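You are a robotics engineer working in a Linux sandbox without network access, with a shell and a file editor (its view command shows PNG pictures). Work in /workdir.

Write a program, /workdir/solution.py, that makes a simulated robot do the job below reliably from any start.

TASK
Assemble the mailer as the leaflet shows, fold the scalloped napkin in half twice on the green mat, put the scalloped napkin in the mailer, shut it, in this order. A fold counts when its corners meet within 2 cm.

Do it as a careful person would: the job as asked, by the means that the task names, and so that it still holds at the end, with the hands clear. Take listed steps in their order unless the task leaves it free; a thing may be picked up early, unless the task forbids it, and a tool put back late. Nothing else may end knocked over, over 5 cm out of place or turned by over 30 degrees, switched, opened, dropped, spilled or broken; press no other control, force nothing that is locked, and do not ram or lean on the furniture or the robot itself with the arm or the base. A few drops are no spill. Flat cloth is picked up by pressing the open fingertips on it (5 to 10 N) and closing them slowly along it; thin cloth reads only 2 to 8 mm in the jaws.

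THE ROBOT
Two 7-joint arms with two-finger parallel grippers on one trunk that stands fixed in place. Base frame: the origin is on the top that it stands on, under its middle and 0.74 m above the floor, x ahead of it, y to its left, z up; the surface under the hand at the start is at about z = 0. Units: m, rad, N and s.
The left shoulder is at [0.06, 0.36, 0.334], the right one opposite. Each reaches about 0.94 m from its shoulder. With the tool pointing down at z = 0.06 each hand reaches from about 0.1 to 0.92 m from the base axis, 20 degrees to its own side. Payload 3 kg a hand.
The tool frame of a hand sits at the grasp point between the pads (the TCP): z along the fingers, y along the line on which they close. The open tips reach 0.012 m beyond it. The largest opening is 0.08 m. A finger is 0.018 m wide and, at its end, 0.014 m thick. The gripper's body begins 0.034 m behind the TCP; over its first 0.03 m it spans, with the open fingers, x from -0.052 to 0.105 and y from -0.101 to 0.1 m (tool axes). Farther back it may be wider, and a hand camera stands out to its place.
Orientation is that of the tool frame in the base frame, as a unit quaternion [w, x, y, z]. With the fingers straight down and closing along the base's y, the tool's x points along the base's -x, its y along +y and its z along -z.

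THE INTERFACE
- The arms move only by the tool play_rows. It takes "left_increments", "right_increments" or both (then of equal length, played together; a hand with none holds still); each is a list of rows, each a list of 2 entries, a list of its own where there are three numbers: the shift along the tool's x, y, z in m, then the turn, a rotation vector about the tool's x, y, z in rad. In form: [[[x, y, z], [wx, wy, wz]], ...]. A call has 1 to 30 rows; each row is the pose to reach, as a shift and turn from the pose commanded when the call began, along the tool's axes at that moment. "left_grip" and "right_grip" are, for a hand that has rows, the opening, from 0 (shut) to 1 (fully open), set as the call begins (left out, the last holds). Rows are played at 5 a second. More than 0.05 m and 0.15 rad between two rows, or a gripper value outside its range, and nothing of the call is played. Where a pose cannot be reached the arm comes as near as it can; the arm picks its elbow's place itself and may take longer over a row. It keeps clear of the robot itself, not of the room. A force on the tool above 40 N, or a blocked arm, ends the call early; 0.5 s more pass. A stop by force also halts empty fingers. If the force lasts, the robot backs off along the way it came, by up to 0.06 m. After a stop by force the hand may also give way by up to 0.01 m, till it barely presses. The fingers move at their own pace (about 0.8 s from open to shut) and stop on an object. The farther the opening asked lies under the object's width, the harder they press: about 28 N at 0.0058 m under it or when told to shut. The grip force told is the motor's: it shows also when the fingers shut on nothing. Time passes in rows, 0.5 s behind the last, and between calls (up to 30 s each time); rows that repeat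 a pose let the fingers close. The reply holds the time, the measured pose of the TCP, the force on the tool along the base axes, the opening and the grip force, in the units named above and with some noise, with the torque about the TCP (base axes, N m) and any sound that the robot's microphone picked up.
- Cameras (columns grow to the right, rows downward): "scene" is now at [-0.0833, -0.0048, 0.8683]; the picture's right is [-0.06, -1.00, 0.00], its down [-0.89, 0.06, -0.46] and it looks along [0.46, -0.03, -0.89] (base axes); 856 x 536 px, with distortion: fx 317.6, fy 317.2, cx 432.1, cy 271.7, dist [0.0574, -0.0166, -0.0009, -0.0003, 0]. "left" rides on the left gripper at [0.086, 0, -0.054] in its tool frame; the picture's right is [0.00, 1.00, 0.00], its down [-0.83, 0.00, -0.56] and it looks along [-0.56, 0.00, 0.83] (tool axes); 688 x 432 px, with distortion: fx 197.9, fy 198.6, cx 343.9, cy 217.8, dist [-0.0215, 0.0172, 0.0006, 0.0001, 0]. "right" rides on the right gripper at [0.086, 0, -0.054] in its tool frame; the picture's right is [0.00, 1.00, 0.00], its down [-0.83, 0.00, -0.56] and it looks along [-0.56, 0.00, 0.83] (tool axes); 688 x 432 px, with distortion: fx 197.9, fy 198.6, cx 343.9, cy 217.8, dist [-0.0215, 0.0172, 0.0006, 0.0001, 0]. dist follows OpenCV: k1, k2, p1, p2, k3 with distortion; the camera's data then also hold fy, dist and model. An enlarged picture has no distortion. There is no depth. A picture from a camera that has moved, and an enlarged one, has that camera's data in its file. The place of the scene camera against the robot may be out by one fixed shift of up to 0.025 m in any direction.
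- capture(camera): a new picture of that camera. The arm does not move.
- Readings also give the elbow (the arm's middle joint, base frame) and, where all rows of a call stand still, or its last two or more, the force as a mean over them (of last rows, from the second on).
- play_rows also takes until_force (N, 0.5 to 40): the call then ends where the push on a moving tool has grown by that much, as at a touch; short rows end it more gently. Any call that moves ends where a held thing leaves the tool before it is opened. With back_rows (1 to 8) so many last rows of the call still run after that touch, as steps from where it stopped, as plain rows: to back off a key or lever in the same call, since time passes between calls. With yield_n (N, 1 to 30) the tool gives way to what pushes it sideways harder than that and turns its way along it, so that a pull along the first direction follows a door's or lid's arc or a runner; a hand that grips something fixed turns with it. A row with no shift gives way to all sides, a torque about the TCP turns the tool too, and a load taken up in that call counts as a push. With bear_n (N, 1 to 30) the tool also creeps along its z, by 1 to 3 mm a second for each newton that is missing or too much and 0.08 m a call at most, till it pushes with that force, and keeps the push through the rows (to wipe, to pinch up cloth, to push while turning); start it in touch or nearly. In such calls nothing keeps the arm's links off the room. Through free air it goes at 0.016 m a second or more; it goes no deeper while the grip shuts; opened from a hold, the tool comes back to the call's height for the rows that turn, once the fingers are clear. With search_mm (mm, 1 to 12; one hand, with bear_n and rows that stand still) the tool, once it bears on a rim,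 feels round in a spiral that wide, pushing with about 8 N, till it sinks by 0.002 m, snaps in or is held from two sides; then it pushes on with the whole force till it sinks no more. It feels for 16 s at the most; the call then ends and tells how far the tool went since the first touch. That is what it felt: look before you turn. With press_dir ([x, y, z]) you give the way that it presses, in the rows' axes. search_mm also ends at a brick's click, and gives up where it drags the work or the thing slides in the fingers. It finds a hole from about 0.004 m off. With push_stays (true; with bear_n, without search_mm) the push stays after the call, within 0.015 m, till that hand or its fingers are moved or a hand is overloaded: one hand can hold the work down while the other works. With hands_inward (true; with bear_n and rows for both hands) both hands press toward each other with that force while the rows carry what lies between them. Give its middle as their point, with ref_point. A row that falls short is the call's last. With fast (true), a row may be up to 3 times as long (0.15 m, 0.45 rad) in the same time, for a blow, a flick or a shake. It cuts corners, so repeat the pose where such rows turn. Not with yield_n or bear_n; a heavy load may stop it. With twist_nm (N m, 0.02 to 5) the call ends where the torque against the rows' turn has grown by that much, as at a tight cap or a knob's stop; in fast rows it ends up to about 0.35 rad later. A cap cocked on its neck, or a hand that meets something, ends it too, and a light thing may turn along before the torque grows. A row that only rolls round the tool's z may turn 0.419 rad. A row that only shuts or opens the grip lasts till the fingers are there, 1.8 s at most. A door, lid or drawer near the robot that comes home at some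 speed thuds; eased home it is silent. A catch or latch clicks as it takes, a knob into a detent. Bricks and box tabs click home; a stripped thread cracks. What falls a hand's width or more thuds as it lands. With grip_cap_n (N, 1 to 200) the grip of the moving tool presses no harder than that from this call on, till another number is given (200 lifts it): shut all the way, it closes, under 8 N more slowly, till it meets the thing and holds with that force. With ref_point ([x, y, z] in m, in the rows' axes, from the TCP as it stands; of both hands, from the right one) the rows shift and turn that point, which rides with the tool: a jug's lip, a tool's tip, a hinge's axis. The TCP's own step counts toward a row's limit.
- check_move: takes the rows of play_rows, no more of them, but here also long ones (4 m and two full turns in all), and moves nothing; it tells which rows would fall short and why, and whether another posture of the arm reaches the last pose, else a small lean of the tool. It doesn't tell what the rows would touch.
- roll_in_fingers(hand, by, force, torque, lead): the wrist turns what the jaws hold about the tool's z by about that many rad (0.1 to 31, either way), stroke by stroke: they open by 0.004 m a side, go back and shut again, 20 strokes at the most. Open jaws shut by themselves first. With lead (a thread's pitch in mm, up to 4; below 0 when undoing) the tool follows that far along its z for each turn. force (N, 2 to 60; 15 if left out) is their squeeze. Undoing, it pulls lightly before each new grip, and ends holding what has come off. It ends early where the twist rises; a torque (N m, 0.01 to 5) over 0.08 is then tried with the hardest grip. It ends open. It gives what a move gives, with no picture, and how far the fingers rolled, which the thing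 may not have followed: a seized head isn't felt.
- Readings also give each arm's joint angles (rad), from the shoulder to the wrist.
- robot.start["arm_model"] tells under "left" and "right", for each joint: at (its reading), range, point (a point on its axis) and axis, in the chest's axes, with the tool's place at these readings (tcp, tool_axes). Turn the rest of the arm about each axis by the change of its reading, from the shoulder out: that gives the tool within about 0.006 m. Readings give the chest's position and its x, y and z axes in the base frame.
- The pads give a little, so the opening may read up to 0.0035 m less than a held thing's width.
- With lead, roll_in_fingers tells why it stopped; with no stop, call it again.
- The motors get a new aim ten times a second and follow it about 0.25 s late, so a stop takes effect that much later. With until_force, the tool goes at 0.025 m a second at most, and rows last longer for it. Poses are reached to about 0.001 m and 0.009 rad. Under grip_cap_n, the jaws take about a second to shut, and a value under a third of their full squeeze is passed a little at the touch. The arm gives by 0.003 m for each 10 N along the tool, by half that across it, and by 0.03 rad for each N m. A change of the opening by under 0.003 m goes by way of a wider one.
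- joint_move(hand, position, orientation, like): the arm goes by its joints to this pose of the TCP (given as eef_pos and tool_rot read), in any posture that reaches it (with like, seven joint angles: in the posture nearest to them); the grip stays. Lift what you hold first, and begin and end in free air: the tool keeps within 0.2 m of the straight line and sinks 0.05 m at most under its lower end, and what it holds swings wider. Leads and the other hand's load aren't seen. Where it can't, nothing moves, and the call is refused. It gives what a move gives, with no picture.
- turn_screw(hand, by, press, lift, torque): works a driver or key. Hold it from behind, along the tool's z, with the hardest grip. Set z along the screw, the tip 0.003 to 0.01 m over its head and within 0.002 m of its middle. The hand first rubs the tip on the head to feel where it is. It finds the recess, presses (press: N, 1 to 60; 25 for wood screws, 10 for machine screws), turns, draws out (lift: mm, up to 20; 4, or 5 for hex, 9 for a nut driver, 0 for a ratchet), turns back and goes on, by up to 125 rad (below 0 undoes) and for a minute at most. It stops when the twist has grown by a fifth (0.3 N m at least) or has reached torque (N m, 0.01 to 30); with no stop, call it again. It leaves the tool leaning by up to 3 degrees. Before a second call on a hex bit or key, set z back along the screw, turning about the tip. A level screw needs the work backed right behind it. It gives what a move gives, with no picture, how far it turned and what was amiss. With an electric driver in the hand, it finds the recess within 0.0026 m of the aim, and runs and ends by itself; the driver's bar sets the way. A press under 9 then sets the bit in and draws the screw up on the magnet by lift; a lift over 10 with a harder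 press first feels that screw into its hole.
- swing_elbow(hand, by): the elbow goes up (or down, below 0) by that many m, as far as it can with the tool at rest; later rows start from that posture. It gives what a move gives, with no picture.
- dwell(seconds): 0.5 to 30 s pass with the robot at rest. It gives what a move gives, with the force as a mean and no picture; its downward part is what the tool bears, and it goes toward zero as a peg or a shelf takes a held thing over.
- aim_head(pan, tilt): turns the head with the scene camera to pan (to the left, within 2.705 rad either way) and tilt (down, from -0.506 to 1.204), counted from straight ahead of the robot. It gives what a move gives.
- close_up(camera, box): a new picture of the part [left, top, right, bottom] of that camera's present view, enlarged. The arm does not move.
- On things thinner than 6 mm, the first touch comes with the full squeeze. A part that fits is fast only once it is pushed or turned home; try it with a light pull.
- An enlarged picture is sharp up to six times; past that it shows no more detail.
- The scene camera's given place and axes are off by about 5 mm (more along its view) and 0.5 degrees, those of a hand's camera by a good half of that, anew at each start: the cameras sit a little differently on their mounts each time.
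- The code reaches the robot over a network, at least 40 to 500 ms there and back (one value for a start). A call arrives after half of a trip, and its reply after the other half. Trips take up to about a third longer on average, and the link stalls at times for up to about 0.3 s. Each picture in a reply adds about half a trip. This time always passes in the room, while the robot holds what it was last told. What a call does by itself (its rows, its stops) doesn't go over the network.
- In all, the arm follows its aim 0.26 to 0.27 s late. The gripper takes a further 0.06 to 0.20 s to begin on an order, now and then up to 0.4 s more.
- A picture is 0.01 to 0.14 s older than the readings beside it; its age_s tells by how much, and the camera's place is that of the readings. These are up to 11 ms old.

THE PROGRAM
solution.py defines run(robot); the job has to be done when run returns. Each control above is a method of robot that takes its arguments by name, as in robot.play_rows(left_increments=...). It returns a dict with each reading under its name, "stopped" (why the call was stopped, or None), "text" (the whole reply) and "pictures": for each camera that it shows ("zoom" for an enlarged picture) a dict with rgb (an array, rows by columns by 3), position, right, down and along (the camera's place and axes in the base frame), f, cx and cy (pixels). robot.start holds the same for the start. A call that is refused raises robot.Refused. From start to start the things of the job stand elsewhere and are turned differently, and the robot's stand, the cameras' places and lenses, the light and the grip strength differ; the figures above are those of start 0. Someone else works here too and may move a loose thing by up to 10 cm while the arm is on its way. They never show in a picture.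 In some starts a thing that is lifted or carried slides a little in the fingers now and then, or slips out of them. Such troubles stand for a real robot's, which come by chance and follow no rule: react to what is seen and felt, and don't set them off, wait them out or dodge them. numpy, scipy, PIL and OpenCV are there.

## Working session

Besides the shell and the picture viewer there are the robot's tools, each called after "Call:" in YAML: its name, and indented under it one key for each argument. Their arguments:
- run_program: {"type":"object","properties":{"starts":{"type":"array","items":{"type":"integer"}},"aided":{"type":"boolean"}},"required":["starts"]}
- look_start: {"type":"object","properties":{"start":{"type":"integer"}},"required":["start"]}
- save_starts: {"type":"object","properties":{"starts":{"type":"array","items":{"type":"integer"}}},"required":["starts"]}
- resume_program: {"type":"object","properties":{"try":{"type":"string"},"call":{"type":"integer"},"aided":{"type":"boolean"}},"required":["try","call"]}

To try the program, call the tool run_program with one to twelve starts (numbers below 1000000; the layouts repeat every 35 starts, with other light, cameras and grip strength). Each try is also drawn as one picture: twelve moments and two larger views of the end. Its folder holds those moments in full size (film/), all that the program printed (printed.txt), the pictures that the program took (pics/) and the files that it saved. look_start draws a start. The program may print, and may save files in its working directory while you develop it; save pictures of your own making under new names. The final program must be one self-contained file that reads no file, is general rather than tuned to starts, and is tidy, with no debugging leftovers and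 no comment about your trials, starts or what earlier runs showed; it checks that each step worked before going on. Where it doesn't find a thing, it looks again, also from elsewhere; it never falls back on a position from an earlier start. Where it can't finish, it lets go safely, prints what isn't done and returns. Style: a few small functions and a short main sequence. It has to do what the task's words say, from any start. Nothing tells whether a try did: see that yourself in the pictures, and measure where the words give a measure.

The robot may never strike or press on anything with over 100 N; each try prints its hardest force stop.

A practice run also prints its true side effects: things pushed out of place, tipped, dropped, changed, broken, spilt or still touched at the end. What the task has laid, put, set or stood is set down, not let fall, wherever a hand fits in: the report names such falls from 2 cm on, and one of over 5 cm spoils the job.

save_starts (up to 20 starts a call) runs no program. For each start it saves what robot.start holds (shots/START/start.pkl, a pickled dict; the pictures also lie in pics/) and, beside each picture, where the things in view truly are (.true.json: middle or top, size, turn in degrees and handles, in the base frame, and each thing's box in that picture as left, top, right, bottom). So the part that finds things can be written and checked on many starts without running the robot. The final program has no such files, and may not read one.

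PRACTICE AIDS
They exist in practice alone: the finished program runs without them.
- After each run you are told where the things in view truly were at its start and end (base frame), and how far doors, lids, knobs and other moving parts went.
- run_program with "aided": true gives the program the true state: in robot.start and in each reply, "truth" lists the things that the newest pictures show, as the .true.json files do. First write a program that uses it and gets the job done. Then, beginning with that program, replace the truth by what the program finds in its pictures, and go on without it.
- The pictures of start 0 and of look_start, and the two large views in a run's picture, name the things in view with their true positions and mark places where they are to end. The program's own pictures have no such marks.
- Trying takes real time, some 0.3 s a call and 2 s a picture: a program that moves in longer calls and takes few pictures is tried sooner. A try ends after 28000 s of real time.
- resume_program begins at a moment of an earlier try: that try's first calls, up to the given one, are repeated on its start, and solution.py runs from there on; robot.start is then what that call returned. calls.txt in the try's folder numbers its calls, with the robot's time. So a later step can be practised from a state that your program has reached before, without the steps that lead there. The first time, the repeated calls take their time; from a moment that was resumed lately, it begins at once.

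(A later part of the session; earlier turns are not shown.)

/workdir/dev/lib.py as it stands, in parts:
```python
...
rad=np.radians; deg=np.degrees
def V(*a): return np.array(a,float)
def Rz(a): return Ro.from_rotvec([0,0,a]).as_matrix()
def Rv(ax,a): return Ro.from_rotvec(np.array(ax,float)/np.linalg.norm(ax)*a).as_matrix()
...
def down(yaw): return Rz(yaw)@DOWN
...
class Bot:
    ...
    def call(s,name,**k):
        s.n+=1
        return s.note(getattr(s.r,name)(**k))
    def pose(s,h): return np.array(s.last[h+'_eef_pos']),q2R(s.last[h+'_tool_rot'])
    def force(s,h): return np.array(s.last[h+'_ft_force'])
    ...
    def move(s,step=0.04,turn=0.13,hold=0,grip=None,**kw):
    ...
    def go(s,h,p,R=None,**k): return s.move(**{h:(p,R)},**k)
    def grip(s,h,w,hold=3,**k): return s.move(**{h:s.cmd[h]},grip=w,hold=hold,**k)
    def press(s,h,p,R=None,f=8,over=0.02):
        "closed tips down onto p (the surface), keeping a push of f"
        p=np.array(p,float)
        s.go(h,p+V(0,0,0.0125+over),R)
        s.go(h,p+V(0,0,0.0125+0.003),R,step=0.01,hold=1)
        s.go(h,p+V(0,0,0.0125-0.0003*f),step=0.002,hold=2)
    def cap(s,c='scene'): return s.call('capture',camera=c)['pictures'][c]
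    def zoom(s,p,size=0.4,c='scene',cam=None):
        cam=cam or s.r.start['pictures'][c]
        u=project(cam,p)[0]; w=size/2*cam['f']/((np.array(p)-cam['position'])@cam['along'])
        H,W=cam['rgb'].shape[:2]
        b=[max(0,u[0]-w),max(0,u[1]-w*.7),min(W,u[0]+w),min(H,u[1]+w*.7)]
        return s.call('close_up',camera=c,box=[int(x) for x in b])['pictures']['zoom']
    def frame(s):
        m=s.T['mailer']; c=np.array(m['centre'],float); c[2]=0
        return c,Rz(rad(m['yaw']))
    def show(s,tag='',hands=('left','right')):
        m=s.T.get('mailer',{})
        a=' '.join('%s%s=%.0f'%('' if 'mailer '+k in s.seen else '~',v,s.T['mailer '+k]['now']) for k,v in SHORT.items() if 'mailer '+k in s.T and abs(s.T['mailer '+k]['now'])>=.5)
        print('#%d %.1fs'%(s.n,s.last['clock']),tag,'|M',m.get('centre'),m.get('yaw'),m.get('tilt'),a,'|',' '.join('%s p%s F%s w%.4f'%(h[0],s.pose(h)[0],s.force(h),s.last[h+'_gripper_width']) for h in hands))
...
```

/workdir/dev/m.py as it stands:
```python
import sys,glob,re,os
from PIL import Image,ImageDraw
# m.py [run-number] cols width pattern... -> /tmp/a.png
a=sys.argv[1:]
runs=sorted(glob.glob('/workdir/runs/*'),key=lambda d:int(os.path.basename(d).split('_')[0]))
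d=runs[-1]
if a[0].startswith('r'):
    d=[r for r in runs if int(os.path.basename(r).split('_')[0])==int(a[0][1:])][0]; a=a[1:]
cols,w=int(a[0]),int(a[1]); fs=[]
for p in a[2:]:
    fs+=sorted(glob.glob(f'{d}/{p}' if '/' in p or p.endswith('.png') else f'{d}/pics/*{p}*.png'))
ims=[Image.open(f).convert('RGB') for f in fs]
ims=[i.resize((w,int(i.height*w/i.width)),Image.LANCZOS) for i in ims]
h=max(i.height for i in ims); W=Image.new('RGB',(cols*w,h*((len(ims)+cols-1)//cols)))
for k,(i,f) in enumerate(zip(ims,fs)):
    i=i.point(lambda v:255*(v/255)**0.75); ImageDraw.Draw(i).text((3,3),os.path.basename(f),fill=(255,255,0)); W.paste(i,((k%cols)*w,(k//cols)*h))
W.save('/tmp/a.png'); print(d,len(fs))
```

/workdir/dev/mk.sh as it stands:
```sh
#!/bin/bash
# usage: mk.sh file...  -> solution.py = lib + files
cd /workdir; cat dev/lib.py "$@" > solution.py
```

View /tmp/a.png

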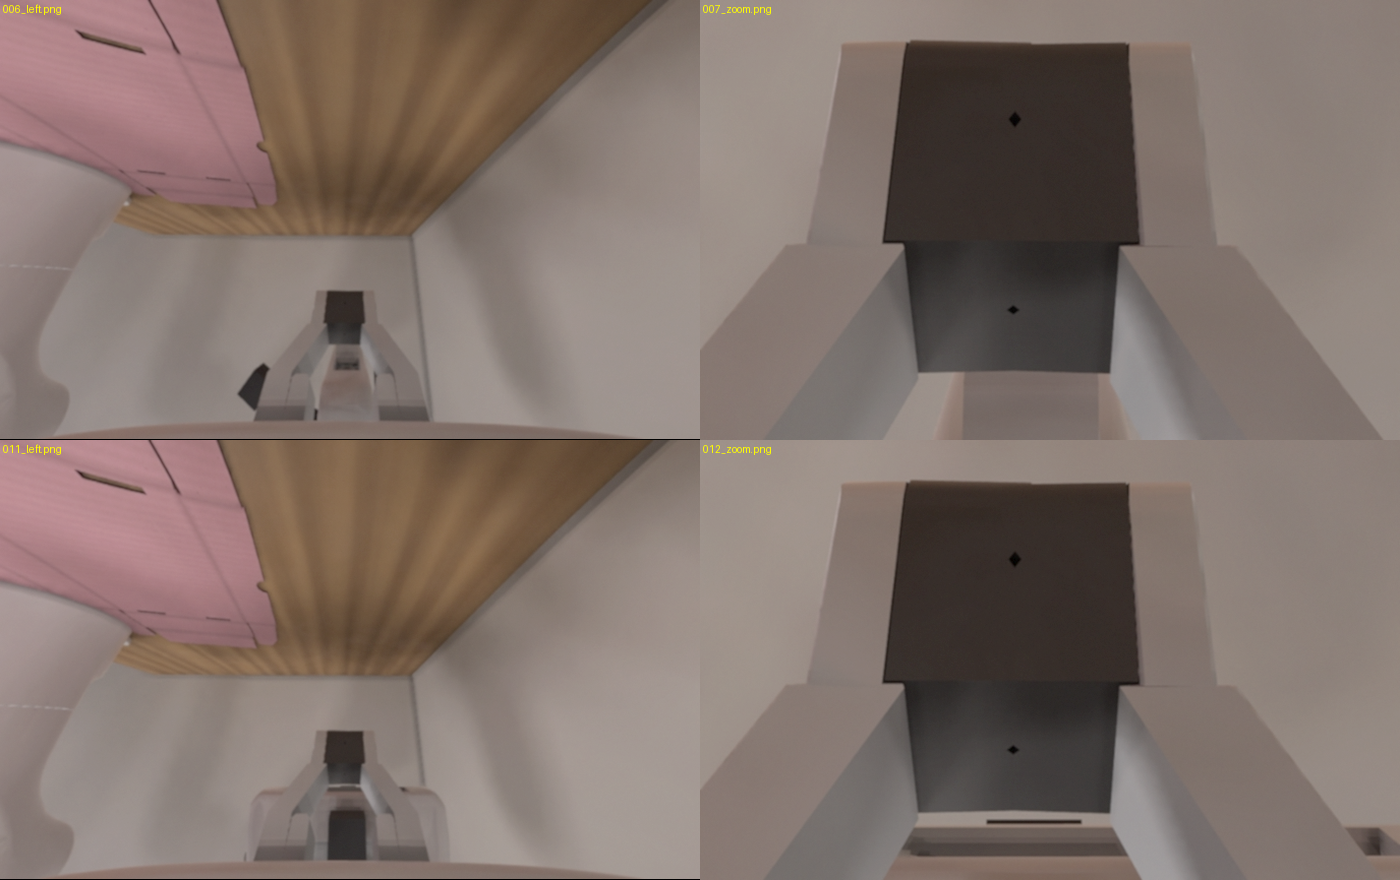

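```bash
cd /workdir
cat > dev/e4.py <<'E'
def run(robot):
    b=Bot(robot)
    c,M=b.frame(); M=Rz(rad(173.6)); W=lambda x,y,z:c+M@V(x,y,z)
    yaw=rad(173.6-180)
    Rr=Rv(M[:,0],rad(-25))@down(yaw+np.pi/2)
    Rl=down(yaw-np.pi/2)
    b.move(right=(W(0,0.1,0.1),Rr),left=(W(0.0,-0.16,0.30),Rl),grip=0)
    b.press('right',W(0,0.05,0.005),f=16); b.show('hold')
    b.go('left',W(0.03,-0.148,0.03))
    b.go('left',W(0.03,-0.148,0.0128),hold=2,step=0.005); b.show('up')
    d=(Rl.T@M[:,1]).tolist()
    try:
        b.go('left',W(0.03,-0.144,0.0128),hold=8,step=0.002,bear_n=7,press_dir=d); b.show('edge')
    except robot.Refused as e: print(e)
    p=M.T@(b.pose('left')[0]-c); print(p)
    L=0.048
    arc=lambda a,o=0.0015:(W(*(p+V(0,L*(1-np.cos(rad(a)))+o,L*np.sin(rad(a))))),Rl)
    b.move(left=[arc(a) for a in (0,5,12,20,28,36,44,50)],hold=2); b.show('arc')
    b.zoom(W(0,-0.1,0.03),0.4)
    def wait(n=2):
        for i in range(n):
            b.call('dwell',seconds=3**(i+1)); b.show('wait',[])
    b.go('left',W(0.03,-0.15,0.045),step=0.01); b.show('off',['left'])
    if b.T['mailer front wall']['now']<10: return
    b.go('left',W(0.03,-0.15,0.03))
    for y,z in ((-0.115,0.045),(-0.096,0.04),(-0.085,0.04),(-0.075,0.04),(-0.06,0.035)):
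        b.go('left',W(0.03,y,z),step=0.006,hold=5); b.show('push',['left'])
        b.go('left',W(0.03,-0.135,0.04),step=0.01); b.show('off',[])
    wait(3)
    b.cap()
E
dev/mk.sh dev/e4.py
```

```text
(no output)
```

Call:
run_program:
  starts: [12]
  aided: true

```text
start 12: the program ran to its end; ended at 21 s after 10 calls; force stops 1, the hardest at 40 N; side effects: post box is still touched; picture: runs/011_start12/film.png
truly, at the start (base frame, m): mailer middle [0.408, -0.252, 0.002], turned 174.0 degrees; scalloped napkin middle [0.366, 0.179, 0.003], its own corners [[0.237, 0.301, 0.004], [0.243, 0.056, 0.004], [0.49, 0.061, 0.004], [0.484, 0.305, 0.004]], 100% lying open; green mat top [0.37, 0.18, 0.003], turned -90.0 degrees; mailer inside top [0.408, -0.256, 0.003], turned 174.0 degrees; mailer leaflet middle [0.639, 0.206, 0.133], turned -88.0 degrees; mailer left outer wall middle [0.53, -0.265, 0.002], turned to 0.0 degrees (shut 90.0, open 0.0); mailer back wall middle [0.396, -0.362, 0.002], turned to -0.0 degrees (shut 90.0, open 0.0); mailer left wall top middle [0.557, -0.269, 0.002], turned to 0.0 degrees (shut 90.0, open 0.0); mailer front wall middle [0.421, -0.142, 0.002], turned to 0.0 degrees (shut 90.0, open 0.0); mailer left back ear middle [0.529, -0.375, 0.002], turned to 0.0 degrees (shut 90.0, open 0.0); mailer left inner wall middle [0.584, -0.271, 0.002], turned to 0.0 degrees (shut 90.0, open 0.0); mailer left front ear middle [0.553, -0.158, 0.002], turned to -0.0 degrees (shut 90.0, open 0.0); mailer right outer wall middle [0.287, -0.238, 0.002], turned to 0.0 degrees (shut 90.0, open 0.0); mailer right wall top middle [0.259, -0.235, 0.002], turned to 0.0 degrees (shut 90.0, open 0.0); mailer right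 back ear middle [0.263, -0.346, 0.002], turned to 0.0 degrees (shut 90.0, open 0.0); mailer right front ear middle [0.287, -0.128, 0.002], turned to -0.0 degrees (shut 90.0, open 0.0)
truly, at the end (base frame, m): mailer middle [0.407, -0.255, 0.002], turned 174.0 degrees; scalloped napkin middle [0.366, 0.179, 0.003], its own corners [[0.237, 0.301, 0.004], [0.243, 0.056, 0.004], [0.49, 0.061, 0.004], [0.484, 0.305, 0.004]], 100% lying open; green mat top [0.37, 0.18, 0.003], turned -90.0 degrees; mailer inside top [0.407, -0.259, 0.003], turned 174.0 degrees; mailer back wall middle [0.396, -0.365, 0.002], turned to 0.0 degrees (shut 90.0, open 0.0); mailer front wall middle [0.419, -0.146, 0.004], turned to 6.3 degrees (shut 90.0, open 0.0); mailer right front ear middle [0.285, -0.133, 0.004], turned to -0.0 degrees (shut 90.0, open 0.0); mailer left outer wall middle [0.529, -0.268, 0.002], turned to 0.1 degrees (shut 90.0, open 0.0); mailer right outer wall middle [0.285, -0.243, 0.002], turned to 0.0 degrees (shut 90.0, open 0.0); mailer left back ear middle [0.529, -0.378, 0.002], turned to 0.0 degrees (shut 90.0, open 0.0); mailer right back ear middle [0.263, -0.35, 0.002], turned to 0.0 degrees (shut 90.0, open 0.0); mailer left wall top middle [0.556, -0.271, 0.002], turned to -0.0 degrees (shut 90.0, open 0.0); mailer right wall top middle [0.258, -0.24, 0.002], turned to -0.0 degrees (shut 90.0, open 0.0); mailer lid middle [0.385, -0.474, 0.002], turned to -0.0 degrees (shut 90.0, open 0.0); mailer left front ear middle [0.552, -0.16, 0.004], turned to -0.0 degrees (shut 90.0, open 0.0); mailer left inner wall middle [0.583, -0.273, 0.002], turned to -0.0 degrees (shut 90.0, open 0.0)
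truly, parts that move: mailer left outer wall turns from 90 (shut) to 0 (open) degrees: 0 at the start, 0 to 0.1 on the way, 0.1 at the end; mailer back wall turns from 90 (shut) to 0 (open) degrees: -0 at the start, -0 to -0 on the way, 0 at the end; mailer left wall top turns from 90 (shut) to 0 (open) degrees: 0 at the start, 0 to 0 on the way, -0 at the end; mailer front wall turns from 90 (shut) to 0 (open) degrees: 0 at the start, 0 to 6.3 on the way, 6.3 at the end; mailer left back ear turns from 90 (shut) to 0 (open) degrees: 0 at the start, 0 to 0 on the way, 0 at the end; mailer left inner wall turns from 90 (shut) to 0 (open) degrees: 0 at the start, 0 to 0 on the way, -0 at the end; mailer left front ear turns from 90 (shut) to 0 (open) degrees: -0 at the start, -0 to -0 on the way, -0 at the end; mailer right outer wall turns from 90 (shut) to 0 (open) degrees: 0 at the start, 0 to 0 on the way, 0 at the end
#4 8.7s hold |M [0.408, -0.252, 0.002] 174.0 0  | l p[ 0.4283 -0.0926  0.299 ] F[ 0.3  0.3 -0.1] w0.0001 r p[ 0.4032 -0.302   0.0175] F[-0.4  1.5 16.5] w0.0002
#6 13.2s up |M [0.408, -0.252, 0.002] 174.0 0  | l p[ 0.3946 -0.1019  0.0126] F[-0.5  0.1 -0.5] w0.0001 r p[ 0.4032 -0.302   0.0175] F[-0.9  0.8 17.6] w0.0002
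#7 16.2s edge |M [0.408, -0.253, 0.002] 174.0 0  | l p[ 0.3939 -0.1079  0.0123] F[-0.8  7.3  2.7] w0.0001 r p[ 0.4029 -0.3029  0.0176] F[-1.6 -1.8 16.8] w0.0002
[ 0.0301 -0.1416  0.0123]
   #8 stopped in row 8 (right hand): the force on the tool passed its limit at 40 N (the readings are from after the stop); the commanded pose is now the measured one
#8 18.6s arc |M [0.407, -0.255, 0.002] 174.0 0 F=6 | l p[ 0.392  -0.1183  0.0399] F[ 0.6  0.  -0.1] w0.0001 r p[ 0.4024 -0.3043  0.0179] F[-0.8  0.3  1.1] w0.0002
#10 20.6s off |M [0.407, -0.255, 0.002] 174.0 0 F=6 | l p[ 0.396  -0.1004  0.0443] F[-0.1  0.3  0.2] w0.0001
```

```bash
cd /workdir
cat > dev/e4.py <<'E'
def run(robot):
    b=Bot(robot)
    c,M=b.frame(); M=Rz(rad(173.6)); W=lambda x,y,z:c+M@V(x,y,z)
    yaw=rad(173.6-180)
    Rr=Rv(M[:,0],rad(-15))@down(yaw+np.pi/2)
    Rl=down(yaw-np.pi/2)
    b.move(right=(W(0,0.1,0.1),Rr),left=(W(0.0,-0.16,0.30),Rl),grip=0)
    b.press('right',W(0,0.02,0.0045),f=12); b.show('hold')
    b.go('left',W(0.03,-0.148,0.03))
    b.go('left',W(0.03,-0.148,0.0128),hold=2,step=0.005); b.show('up')
    d=(Rl.T@M[:,1]).tolist()
    b.go('left',W(0.03,-0.144,0.0128),hold=8,step=0.002,bear_n=6,press_dir=d); b.show('edge')
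    L=0.047
    arc=lambda a:M@V(0,L*(1-np.cos(rad(a)))-0.0015*np.sin(rad(a)),L*np.sin(rad(a)))
    a0=0
    for a in (6,12,18,24,30,36,42,48):
        b.go('left',b.cmd['left'][0]+arc(a)-arc(a0),step=0.003,bear_n=6,press_dir=d); a0=a
        b.show('arc%d'%a)
    b.zoom(W(0,-0.1,0.03),0.4)
    def wait(n=2):
        for i in range(n):
            b.call('dwell',seconds=3**(i+1)); b.show('wait',[])
    b.go('left',W(0.03,-0.15,0.045),step=0.01); b.show('off',['left'])
    if b.T['mailer front wall']['now']<10: return
    b.go('left',W(0.03,-0.15,0.03))
    b.go('right',W(0,0.03,0.04));b.press('right',W(0,0.06,0.0045),f=12); b.show('hold')
    for y,z in ((-0.115,0.045),(-0.096,0.04),(-0.085,0.04),(-0.075,0.04),(-0.06,0.035)):
        b.go('left',W(0.03,y,z),step=0.006,hold=5); b.show('push',['left'])
        b.go('left',W(0.03,-0.135,0.04),step=0.01); b.show('off',[])
    wait(3)
    b.cap()
E
dev/mk.sh dev/e4.py
```

```text
(no output)
```

Call:
run_program:
  starts: [12]
  aided: true

```text
start 12: the program ran to its end; ended at 30 s after 17 calls; force stops 0; side effects: post box is still touched; picture: runs/012_start12/film.png
truly, at the start (base frame, m): mailer middle [0.408, -0.252, 0.002], turned 174.0 degrees; scalloped napkin middle [0.366, 0.179, 0.003], its own corners [[0.237, 0.301, 0.004], [0.243, 0.056, 0.004], [0.49, 0.061, 0.004], [0.484, 0.305, 0.004]], 100% lying open; green mat top [0.37, 0.18, 0.003], turned -90.0 degrees; mailer inside top [0.408, -0.256, 0.003], turned 174.0 degrees; mailer leaflet middle [0.639, 0.206, 0.133], turned -88.0 degrees; mailer left outer wall middle [0.53, -0.265, 0.002], turned to 0.0 degrees (shut 90.0, open 0.0); mailer back wall middle [0.396, -0.362, 0.002], turned to -0.0 degrees (shut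 90.0, open 0.0); mailer left wall top middle [0.557, -0.269, 0.002], turned to 0.0 degrees (shut 90.0, open 0.0); mailer front wall middle [0.421, -0.142, 0.002], turned to 0.0 degrees (shut 90.0, open 0.0); mailer left back ear middle [0.529, -0.375, 0.002], turned to 0.0 degrees (shut 90.0, open 0.0); mailer left inner wall middle [0.584, -0.271, 0.002], turned to 0.0 degrees (shut 90.0, open 0.0); mailer left front ear middle [0.553, -0.158, 0.002], turned to -0.0 degrees (shut 90.0, open 0.0); mailer right outer wall middle [0.287, -0.238, 0.002], turned to 0.0 degrees (shut 90.0, open 0.0); mailer right wall top middle [0.259, -0.235, 0.002], turned to 0.0 degrees (shut 90.0, open 0.0); mailer right back ear middle [0.263, -0.346, 0.002], turned to 0.0 degrees (shut 90.0, open 0.0); mailer right front ear middle [0.287, -0.128, 0.002], turned to -0.0 degrees (shut 90.0, open 0.0)
truly, at the end (base frame, m): mailer middle [0.408, -0.253, 0.002], turned 174.0 degrees; scalloped napkin middle [0.366, 0.179, 0.003], its own corners [[0.237, 0.301, 0.004], [0.243, 0.056, 0.004], [0.49, 0.061, 0.004], [0.484, 0.305, 0.004]], 100% lying open; green mat top [0.37, 0.18, 0.003], turned -90.0 degrees; mailer inside top [0.408, -0.257, 0.003], turned 174.0 degrees; mailer front wall middle [0.42, -0.144, 0.002], turned to 0.4 degrees (shut 90.0, open 0.0); mailer back wall middle [0.396, -0.363, 0.002], turned to 0.0 degrees (shut 90.0, open 0.0); mailer right front ear middle [0.287, -0.13, 0.002], turned to 0.0 degrees (shut 90.0, open 0.0); mailer left outer wall middle [0.53, -0.266, 0.002], turned to 0.0 degrees (shut 90.0, open 0.0); mailer right outer wall middle [0.286, -0.24, 0.002], turned to 0.0 degrees (shut 90.0, open 0.0); mailer left wall top middle [0.557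, -0.269, 0.002], turned to -0.0 degrees (shut 90.0, open 0.0); mailer right wall top middle [0.259, -0.237, 0.002], turned to -0.0 degrees (shut 90.0, open 0.0); mailer left back ear middle [0.529, -0.376, 0.002], turned to 0.0 degrees (shut 90.0, open 0.0); mailer right back ear middle [0.263, -0.347, 0.002], turned to 0.0 degrees (shut 90.0, open 0.0); mailer left front ear middle [0.553, -0.159, 0.002], turned to 0.0 degrees (shut 90.0, open 0.0); mailer left inner wall middle [0.584, -0.272, 0.002], turned to -0.0 degrees (shut 90.0, open 0.0); mailer right inner wall middle [0.232, -0.234, 0.002], turned to -0.0 degrees (shut 90.0, open 0.0)
truly, parts that move: mailer left outer wall turns from 90 (shut) to 0 (open) degrees: 0 at the start, 0 to 0 on the way, 0 at the end; mailer back wall turns from 90 (shut) to 0 (open) degrees: -0 at the start, -0 to -0 on the way, 0 at the end; mailer left wall top turns from 90 (shut) to 0 (open) degrees: 0 at the start, 0 to 0 on the way, -0 at the end; mailer front wall turns from 90 (shut) to 0 (open) degrees: 0 at the start, 0 to 3.4 on the way, 0.4 at the end; mailer left back ear turns from 90 (shut) to 0 (open) degrees: 0 at the start, 0 to 0 on the way, 0 at the end; mailer left inner wall turns from 90 (shut) to 0 (open) degrees: 0 at the start, 0 to 0 on the way, -0 at the end; mailer left front ear turns from 90 (shut) to 0 (open) degrees: -0 at the start, -0 to -0 on the way, 0 at the end; mailer right outer wall turns from 90 (shut) to 0 (open) degrees: 0 at the start, 0 to 0 on the way, 0 at the end
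#4 8.8s hold |M [0.408, -0.252, 0.002] 174.0 0  | l p[ 0.4278 -0.0925  0.2994] F[-0.5 -0.3  0.3] w0.0001 r p[ 0.4064 -0.2722  0.017 ] F[ 0.3 -0.2 12.4] w0.0002
#6 13.3s up |M [0.408, -0.252, 0.002] 174.0 0  | l p[ 0.3945 -0.1017  0.0128] F[0.1 0.2 0. ] w0.0001 r p[ 0.4064 -0.2722  0.017 ] F[ 0.3 -0.4 11.9] w0.0002
#7 16.3s edge |M [0.408, -0.253, 0.002] 174.0 0  | l p[ 0.3941 -0.1076  0.0124] F[-0.3  8.   2.2] w0.0001 r p[ 0.4064 -0.2729  0.0169] F[ 0.2 -1.7 12.3] w0.0002
#8 17.6s arc6 |M [0.408, -0.253, 0.002] 174.0 0 F=3 | l p[ 0.394  -0.1077  0.0154] F[ 1.1  5.8 -1.3] w0.0001 r p[ 0.4064 -0.2729  0.0169] F[ 0.2 -0.5 13.1] w0.0002
#9 19.0s arc12 |M [0.408, -0.253, 0.002] 174.0 0  | l p[ 0.3933 -0.1107  0.0228] F[ 0.1 -0.5  0.3] w0.0001 r p[ 0.4063 -0.273   0.0169] F[-0.2 -1.8 13.2] w0.0002
#10 20.3s arc18 |M [0.408, -0.253, 0.002] 174.0 0  | l p[ 0.393  -0.1164  0.0278] F[ 0.3  0.7 -0.2] w0.0001 r p[ 0.4063 -0.273   0.0169] F[-0.8 -1.4 12.7] w0.0002
#11 21.7s arc24 |M [0.408, -0.253, 0.002] 174.0 0  | l p[ 0.3921 -0.1223  0.0326] F[0.1 0.  0.3] w0.0001 r p[ 0.4063 -0.273   0.0169] F[ 0.8 -2.  11.8] w0.0002
#12 23.1s arc30 |M [0.408, -0.253, 0.002] 174.0 0  | l p[ 0.3915 -0.1285  0.0362] F[0.1 0.  0. ] w0.0001 r p[ 0.4063 -0.273   0.0169] F[-0.1 -0.9 12.4] w0.0002
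#13 25.0s arc36 |M [0.408, -0.253, 0.002] 174.0 0  | l p[ 0.391  -0.1333  0.0387] F[0.3 0.  0.3] w0.0001 r p[ 0.4063 -0.2729  0.0169] F[ 0.3 -1.9 12.5] w0.0002
#14 26.1s arc42 |M [0.408, -0.253, 0.002] 174.0 0  | l p[ 0.391  -0.1331  0.0386] F[ 0.4 -0.3 -0.2] w0.0001 r p[ 0.4063 -0.2729  0.0169] F[-0.6 -1.4 12.5] w0.0002
#15 27.3s arc48 |M [0.408, -0.253, 0.002] 174.0 0  | l p[ 0.391  -0.1332  0.0386] F[-0.5 -0.6  0. ] w0.0001 r p[ 0.4063 -0.2729  0.0169] F[ 0.4 -1.2 12.7] w0.0002
#17 29.6s off |M [0.408, -0.253, 0.002] 174.0 0  | l p[ 0.3952 -0.0985  0.0447] F[-0.3 -0.5 -0.2] w0.0001
```

```bash
cd /workdir
cat > dev/e5.py <<'E'
def run(robot):
    b=Bot(robot)
    c,M=b.frame(); M=Rz(rad(173.6)); W=lambda x,y,z:c+M@V(x,y,z)
    h='right'; Z=V(0,0,1)
    u=-M[:,1]; o=W(0,-0.0865,0.003)-M[:,0]*0.04; L=0.0475
    R0=down(rad(173.6-180)); k=np.cross(u,Z)
    def pose(phi,w,d,sink):
        eb=u*np.cos(phi)+Z*np.sin(phi); zt=u*np.sin(phi)-Z*np.cos(phi)
        A=o-u*d-Z*sink
        if phi<0: A=A+Z*0.0133*-np.sin(phi)
        return A+eb*(w/2+0.0133)-0.0124*zt, Rv(k,phi)@R0
    d=0.0933-L-0.003
    p,R=pose(rad(-2),0.08,d,0)
    b.go(h,p+Z*0.03,R); b.go(h,p+Z*0.002,step=0.01,hold=1); b.go(h,p-Z*0.0035,step=0.002,hold=2); b.show('down',[h]); print(b.last[h+'_torque'])
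    b.grip(h,0,hold=8,grip_cap_n=9); b.show('shut',[h]); print(b.last[h+'_gripper_force'])
    w0=b.last[h+'_gripper_width']; d0=w0+0.0133-L
    dA=d-(0.08-w0)/2
    for a in (1,4,8,12,16,20,25,30):
        t=rad(a); w=d0*np.cos(t)+np.sqrt(L*L-(d0*np.sin(t))**2)-0.0133
        b.go(h,*pose(t,w,dA,0.0035),turn=0.03,step=0.004); b.show('tilt %d w%.4f'%(a,w),[h])
    b.zoom(W(0,-0.1,0.03),0.4)
    b.grip(h,0.08,grip_cap_n=200); b.show('open',[h])
    b.go(h,b.cmd[h][0]+Z*0.06+u*0.01); b.show('off',[h])
E
dev/mk.sh dev/e5.py
```

```text
(no output)
```

Call:
run_program:
  starts: [12]
  aided: true

```text
start 12: the program ran to its end; ended at 30 s after 15 calls; force stops 1, the hardest at 40 N; side effects: none; picture: runs/013_start12/film.png
truly, at the start (base frame, m): mailer middle [0.408, -0.252, 0.002], turned 174.0 degrees; scalloped napkin middle [0.366, 0.179, 0.003], its own corners [[0.237, 0.301, 0.004], [0.243, 0.056, 0.004], [0.49, 0.061, 0.004], [0.484, 0.305, 0.004]], 100% lying open; green mat top [0.37, 0.18, 0.003], turned -90.0 degrees; mailer inside top [0.408, -0.256, 0.003], turned 174.0 degrees; mailer leaflet middle [0.639, 0.206, 0.133], turned -88.0 degrees; mailer left outer wall middle [0.53, -0.265, 0.002], turned to 0.0 degrees (shut 90.0, open 0.0); mailer back wall middle [0.396, -0.362, 0.002], turned to -0.0 degrees (shut 90.0, open 0.0); mailer left wall top middle [0.557, -0.269, 0.002], turned to 0.0 degrees (shut 90.0, open 0.0); mailer front wall middle [0.421, -0.142, 0.002], turned to 0.0 degrees (shut 90.0, open 0.0); mailer left back ear middle [0.529, -0.375, 0.002], turned to 0.0 degrees (shut 90.0, open 0.0); mailer left inner wall middle [0.584, -0.271, 0.002], turned to 0.0 degrees (shut 90.0, open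 0.0); mailer left front ear middle [0.553, -0.158, 0.002], turned to -0.0 degrees (shut 90.0, open 0.0); mailer right outer wall middle [0.287, -0.238, 0.002], turned to 0.0 degrees (shut 90.0, open 0.0); mailer right wall top middle [0.259, -0.235, 0.002], turned to 0.0 degrees (shut 90.0, open 0.0); mailer right back ear middle [0.263, -0.346, 0.002], turned to 0.0 degrees (shut 90.0, open 0.0); mailer right front ear middle [0.287, -0.128, 0.002], turned to -0.0 degrees (shut 90.0, open 0.0)
truly, at the end (base frame, m): mailer middle [0.408, -0.274, 0.002], turned 173.0 degrees; scalloped napkin middle [0.366, 0.179, 0.003], its own corners [[0.237, 0.301, 0.004], [0.243, 0.056, 0.004], [0.49, 0.061, 0.004], [0.484, 0.305, 0.004]], 100% lying open; green mat top [0.37, 0.18, 0.003], turned -90.0 degrees; mailer inside top [0.407, -0.278, 0.003], turned 173.0 degrees; mailer front wall middle [0.421, -0.165, 0.002], turned to 1.0 degrees (shut 90.0, open 0.0); mailer left front ear middle [0.554, -0.182, 0.002], turned to 0.5 degrees (shut 90.0, open 0.0); mailer left outer wall middle [0.529, -0.289, 0.002], turned to 0.9 degrees (shut 90.0, open 0.0); mailer left wall top middle [0.556, -0.293, 0.002], turned to -0.0 degrees (shut 90.0, open 0.0); mailer right front ear middle [0.288, -0.149, 0.002], turned to 0.1 degrees (shut 90.0, open 0.0); mailer left inner wall middle [0.583, -0.296, 0.003], turned to -0.0 degrees (shut 90.0, open 0.0); mailer right outer wall middle [0.286, -0.259, 0.002], turned to 0.3 degrees (shut 90.0, open 0.0); mailer right wall top middle [0.259, -0.255, 0.002], turned to -0.1 degrees (shut 90.0, open 0.0); mailer back wall middle [0.394, -0.384, 0.002], turned to -0.0 degrees (shut 90.0, open 0.0); mailer right inner wall middle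 [0.232, -0.252, 0.002], turned to -0.0 degrees (shut 90.0, open 0.0); mailer leaflet middle [0.639, 0.206, 0.133], turned -88.0 degrees; mailer left back ear middle [0.527, -0.399, 0.002], turned to 0.2 degrees (shut 90.0, open 0.0)
truly, parts that move: mailer left outer wall turns from 90 (shut) to 0 (open) degrees: 0 at the start, 0 to 0.9 on the way, 0.9 at the end; mailer back wall turns from 90 (shut) to 0 (open) degrees: -0 at the start, -0.1 to -0 on the way, -0 at the end; mailer left wall top turns from 90 (shut) to 0 (open) degrees: 0 at the start, 0 to 0 on the way, -0 at the end; mailer front wall turns from 90 (shut) to 0 (open) degrees: 0 at the start, 0 to 1 on the way, 1 at the end; mailer left back ear turns from 90 (shut) to 0 (open) degrees: 0 at the start, 0 to 0.2 on the way, 0.2 at the end; mailer left inner wall turns from 90 (shut) to 0 (open) degrees: 0 at the start, 0 to 0 on the way, -0 at the end; mailer left front ear turns from 90 (shut) to 0 (open) degrees: -0 at the start, -0 to 0.5 on the way, 0.5 at the end; mailer right outer wall turns from 90 (shut) to 0 (open) degrees: 0 at the start, 0 to 0.3 on the way, 0.3 at the end
#3 6.2s down |M [0.409, -0.252, 0.002] 174.0 0  | r p[ 0.4577 -0.1591  0.0141] F[-5.3 -1.7  8.6] w0.0798
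[0.22, 0.09, 0.12]
#4 13.8s shut |M [0.406, -0.269, 0.002] 173.0 0  | r p[ 0.4592 -0.1579  0.0143] F[1.2 2.3 9.9] w0.0351
6.3
#5 15.7s tilt 1 w0.0351 |M [0.407, -0.267, 0.002] 173.0 0  | r p[ 0.4597 -0.1606  0.0156] F[-1.7 -3.2 11.6] w0.0215
#6 17.1s tilt 4 w0.0351 |M [0.408, -0.26, 0.002] 173.0 0  | r p[ 0.4585 -0.1623  0.0155] F[ 0.2 -2.9  6.6] w0.0000
#7 18.6s tilt 8 w0.0351 |M [0.407, -0.259, 0.002] 173.0 0  | r p[ 0.4576 -0.1621  0.0167] F[ 0.1 -0.2  3.3] w0.0000
#8 20.2s tilt 12 w0.0351 |M [0.407, -0.259, 0.002] 173.0 0  | r p[ 0.4582 -0.1631  0.0179] F[ 1.   0.6 -0.6] w0.0000
#9 21.7s tilt 16 w0.0351 |M [0.407, -0.259, 0.002] 173.0 0  | r p[ 0.4578 -0.1644  0.0194] F[-0.1 -0.3  0.6] w0.0000
#10 23.2s tilt 20 w0.0350 |M [0.407, -0.259, 0.002] 173.0 0  | r p[ 0.4585 -0.1658  0.0219] F[ 1.2 -0.8 -1.1] w0.0000
#11 24.8s tilt 25 w0.0350 |M [0.407, -0.259, 0.002] 173.0 0  | r p[ 0.458  -0.1686  0.0231] F[-0.5 -0.2  0.3] w0.0000
#12 26.4s tilt 30 w0.0350 |M [0.407, -0.259, 0.002] 173.0 0  | r p[ 0.458  -0.1705  0.0258] F[0.2 0.6 0.4] w0.0000
   #14 stopped in row 1 (right hand): the force on the tool passed its limit at 40 N (the readings are from after the stop); the commanded pose is now the measured one
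#14 28.6s open |M [0.407, -0.274, 0.002] 173.0 0 F=1 lfe=0 lo=1 | r p[ 0.4586 -0.1678  0.0347] F[-1.1  0.5  1.5] w0.0578
#15 30.0s off |M [0.408, -0.274, 0.002] 173.0 0 F=1 lfe=0 lo=1 | r p[ 0.4591 -0.1567  0.0936] F[ 0.1 -0.4  0.4] w0.0581
```

```bash
cd /workdir; cat > dev/e5.py <<'E'
def run(robot):
    b=Bot(robot)
    c,M=b.frame(); M=Rz(rad(173.6)); W=lambda x,y,z:c+M@V(x,y,z)
    h='right'; Z=V(0,0,1)
    u=-M[:,1]; o=W(0,-0.0865,0.003)-M[:,0]*0.04; L=0.0475
    R0=down(rad(173.6-180)); k=np.cross(u,Z)
    def pose(phi,w,d,sink):
        eb=u*np.cos(phi)+Z*np.sin(phi); zt=u*np.sin(phi)-Z*np.cos(phi)
        A=o-u*d-Z*sink
        if phi<0: A=A+Z*0.0133*-np.sin(phi)
        return A+eb*(w/2+0.0133)-0.0124*zt, Rv(k,phi)@R0
    d=0.0933-L-0.002
    p,R=pose(rad(-1),0.08,d,0)
    b.go(h,p+Z*0.03,R); b.go(h,p+Z*0.002,step=0.01,hold=1); b.go(h,p-Z*0.0065,step=0.002,hold=2); b.show('down',[h]); print(b.last[h+'_torque'])
    b.go(h,p-Z*0.0065-u*0.003,step=0.002,hold=2); b.show('in',[h]); print(b.last[h+'_torque'])
    b.grip(h,0,hold=4,grip_cap_n=6); b.show('shut',[h]); print(b.last[h+'_gripper_force'],b.last[h+'_torque'])
    w0=b.last[h+'_gripper_width']; d0=w0+0.0133-L
    dA=d+0.003-(0.08-w0)/2
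    for a in (1,3,6,9,12,16,20,25,30):
        t=rad(a); w=d0*np.cos(t)+np.sqrt(L*L-(d0*np.sin(t))**2)-0.0133
        b.go(h,*pose(t,w,dA,0.0065),turn=0.03,step=0.004); b.show('tilt %d w%.4f'%(a,w),[h]); print(b.last[h+'_gripper_force'],b.last[h+'_torque'])
        if b.last[h+'_gripper_width']<0.04: break
    b.zoom(W(0,-0.1,0.03),0.4)
    b.go(h,b.cmd[h][0]+Z*0.012,grip=0.08); b.show('open',[h])
    b.go(h,b.cmd[h][0]+Z*0.06+u*0.01); b.show('off',[h])
E
dev/mk.sh dev/e5.py
```

```text
(no output)
```

Call:
run_program:
  starts: [12]
  aided: true

```text
start 12: the program ran to its end; ended at 25 s after 12 calls; force stops 0; side effects: none; picture: runs/014_start12/film.png
truly, at the start (base frame, m): mailer middle [0.408, -0.252, 0.002], turned 174.0 degrees; scalloped napkin middle [0.366, 0.179, 0.003], its own corners [[0.237, 0.301, 0.004], [0.243, 0.056, 0.004], [0.49, 0.061, 0.004], [0.484, 0.305, 0.004]], 100% lying open; green mat top [0.37, 0.18, 0.003], turned -90.0 degrees; mailer inside top [0.408, -0.256, 0.003], turned 174.0 degrees; mailer leaflet middle [0.639, 0.206, 0.133], turned -88.0 degrees; mailer left outer wall middle [0.53, -0.265, 0.002], turned to 0.0 degrees (shut 90.0, open 0.0); mailer back wall middle [0.396, -0.362, 0.002], turned to -0.0 degrees (shut 90.0, open 0.0); mailer left wall top middle [0.557, -0.269, 0.002], turned to 0.0 degrees (shut 90.0, open 0.0); mailer front wall middle [0.421, -0.142, 0.002], turned to 0.0 degrees (shut 90.0, open 0.0); mailer left back ear middle [0.529, -0.375, 0.002], turned to 0.0 degrees (shut 90.0, open 0.0); mailer left inner wall middle [0.584, -0.271, 0.002], turned to 0.0 degrees (shut 90.0, open 0.0); mailer left front ear middle [0.553, -0.158, 0.002], turned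 to -0.0 degrees (shut 90.0, open 0.0); mailer right outer wall middle [0.287, -0.238, 0.002], turned to 0.0 degrees (shut 90.0, open 0.0); mailer right wall top middle [0.259, -0.235, 0.002], turned to 0.0 degrees (shut 90.0, open 0.0); mailer right back ear middle [0.263, -0.346, 0.002], turned to 0.0 degrees (shut 90.0, open 0.0); mailer right front ear middle [0.287, -0.128, 0.002], turned to -0.0 degrees (shut 90.0, open 0.0)
truly, at the end (base frame, m): mailer middle [0.412, -0.237, 0.002], turned 174.0 degrees; scalloped napkin middle [0.366, 0.179, 0.003], its own corners [[0.237, 0.301, 0.004], [0.243, 0.056, 0.004], [0.49, 0.061, 0.004], [0.484, 0.305, 0.004]], 100% lying open; green mat top [0.37, 0.18, 0.003], turned -90.0 degrees; mailer inside top [0.411, -0.241, 0.003], turned 174.0 degrees; mailer front wall middle [0.423, -0.127, 0.002], turned to 0.8 degrees (shut 90.0, open 0.0); mailer left front ear middle [0.556, -0.142, 0.002], turned to 0.0 degrees (shut 90.0, open 0.0); mailer left outer wall middle [0.534, -0.25, 0.002], turned to 0.0 degrees (shut 90.0, open 0.0); mailer left wall top middle [0.561, -0.253, 0.002], turned to -0.0 degrees (shut 90.0, open 0.0); mailer left inner wall middle [0.588, -0.256, 0.002], turned to -0.0 degrees (shut 90.0, open 0.0); mailer right front ear middle [0.29, -0.114, 0.002], turned to 0.0 degrees (shut 90.0, open 0.0); mailer right outer wall middle [0.29, -0.224, 0.002], turned to 0.1 degrees (shut 90.0, open 0.0); mailer back wall middle [0.4, -0.347, 0.002], turned to 0.0 degrees (shut 90.0, open 0.0); mailer right wall top middle [0.263, -0.221, 0.002], turned to -0.0 degrees (shut 90.0, open 0.0); mailer left back ear middle [0.533, -0.36, 0.002], turned to 0.0 degrees (shut 90.0, open 0.0); mailer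 right inner wall middle [0.236, -0.218, 0.002], turned to -0.0 degrees (shut 90.0, open 0.0); mailer leaflet middle [0.639, 0.206, 0.133], turned -88.0 degrees
truly, parts that move: mailer left outer wall turns from 90 (shut) to 0 (open) degrees: 0 at the start, 0 to 0.1 on the way, 0 at the end; mailer back wall turns from 90 (shut) to 0 (open) degrees: -0 at the start, -0 to -0 on the way, 0 at the end; mailer left wall top turns from 90 (shut) to 0 (open) degrees: 0 at the start, 0 to 0 on the way, -0 at the end; mailer front wall turns from 90 (shut) to 0 (open) degrees: 0 at the start, 0 to 2.8 on the way, 0.8 at the end; mailer left back ear turns from 90 (shut) to 0 (open) degrees: 0 at the start, 0 to 0 on the way, 0 at the end; mailer left inner wall turns from 90 (shut) to 0 (open) degrees: 0 at the start, 0 to 0 on the way, -0 at the end; mailer left front ear turns from 90 (shut) to 0 (open) degrees: -0 at the start, -0 to -0 on the way, 0 at the end; mailer right outer wall turns from 90 (shut) to 0 (open) degrees: 0 at the start, 0 to 0.1 on the way, 0.1 at the end
#3 6.7s down |M [0.409, -0.252, 0.002] 174.0 0  | r p[ 0.4581 -0.1604  0.0138] F[-2.7 -0.2 14.3] w0.0799
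[-0.48, 0.11, -0.09]
#4 8.4s in |M [0.409, -0.253, 0.002] 174.0 0  | r p[ 0.4581 -0.1615  0.0139] F[-3.2  5.5 14.8] w0.0794
[-0.51, 0.13, -0.15]
#5 15.2s shut |M [0.409, -0.253, 0.002] 173.0 0  | r p[ 0.4583 -0.1628  0.0138] F[-2.6  2.7 15.1] w0.0776
3.7 [-0.39, 0.12, -0.08]
#6 16.5s tilt 1 w0.0776 |M [0.409, -0.253, 0.002] 173.0 0 F=3 | r p[ 0.4582 -0.1633  0.0152] F[-4.3  3.6 14.5] w0.0775
3.8 [-0.58, 0.15, -0.09]
#7 18.5s tilt 3 w0.0775 |M [0.409, -0.252, 0.001] 173.0 0 F=1 | r p[ 0.4579 -0.167   0.0166] F[-1.4 -5.4 15.6] w0.0654
2.2 [-0.73, 0.1, -0.09]
#8 19.8s tilt 6 w0.0771 |M [0.41, -0.246, 0.002] 174.0 0 F=1 | r p[ 0.4584 -0.1668  0.018 ] F[ 1.  -3.8  8.7] w0.0476
0.9 [-0.4, 0.05, 0.07]
#9 21.2s tilt 9 w0.0766 |M [0.411, -0.24, 0.002] 174.0 0 F=1 | r p[ 0.4586 -0.1683  0.0188] F[ 0.6 -1.9  8.3] w0.0284
1.1 [-0.27, 0.02, 0.06]
#11 23.5s open |M [0.412, -0.237, 0.002] 174.0 0 F=1 | r p[ 0.4583 -0.1668  0.029 ] F[0.7 0.4 0.9] w0.0800
#12 25.1s off |M [0.412, -0.237, 0.002] 174.0 0 F=1 | r p[ 0.4583 -0.1595  0.0889] F[0.6 1.  0. ] w0.0800
```

```bash
cd /workdir
cat > dev/e4.py <<'E'
def run(robot):
    b=Bot(robot)
    c,M=b.frame(); M=Rz(rad(173.6)); W=lambda x,y,z:c+M@V(x,y,z)
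    yaw=rad(173.6-180)
    Rr=Rv(M[:,0],rad(-25))@down(yaw+np.pi/2)
    Rl=down(yaw-np.pi/2)
    b.move(right=(W(0,0.1,0.1),Rr),left=(W(0.0,-0.16,0.30),Rl),grip=0)
    b.press('right',W(0,0.0,0.005),f=22); b.show('hold')
    b.go('left',W(0.025,-0.148,0.03))
    b.go('left',W(0.025,-0.148,0.0128),hold=2,step=0.005); b.show('up')
    d=(Rl.T@M[:,1]).tolist()
    b.go('left',W(0.025,-0.144,0.0128),hold=8,step=0.002,bear_n=16,press_dir=d); b.show('edge')
    L=0.047
    arc=lambda a:M@V(0,L*(1-np.cos(rad(a)))-0.0015*np.sin(rad(a)),L*np.sin(rad(a)))
    a0=0
    for a,f in ((3,16),(6,16),(9,16),(12,16),(16,14),(20,12),(26,10),(32,8),(40,7),(48,6)):
        b.go('left',b.cmd['left'][0]+arc(a)-arc(a0),step=0.003,bear_n=f,press_dir=d,hold=2); a0=a
        b.show('arc%d'%a)
        if a>6 and b.T['mailer front wall']['now']<2: return
    def wait(n=2):
        for i in range(n):
            b.call('dwell',seconds=3**(i+1)); b.show('wait',[])
    b.go('left',W(0.025,-0.15,0.045),step=0.01); b.show('off',['left'])
    if b.T['mailer front wall']['now']<10: return
    b.go('right',W(0,0.03,0.04));b.press('right',W(0,0.06,0.005),f=15); b.show('hold')
    b.go('left',W(0.025,-0.14,0.035))
    for y,z in ((-0.115,0.05),(-0.096,0.045),(-0.085,0.04),(-0.075,0.04),(-0.065,0.035)):
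        b.go('left',W(0.025,y,z),step=0.006,hold=8); b.show('push',['left'])
        b.go('left',W(0.025,-0.135,0.045),step=0.01); b.show('off',[])
    wait(3)
    b.cap()
E
dev/mk.sh dev/e4.py
```

```text
(no output)
```

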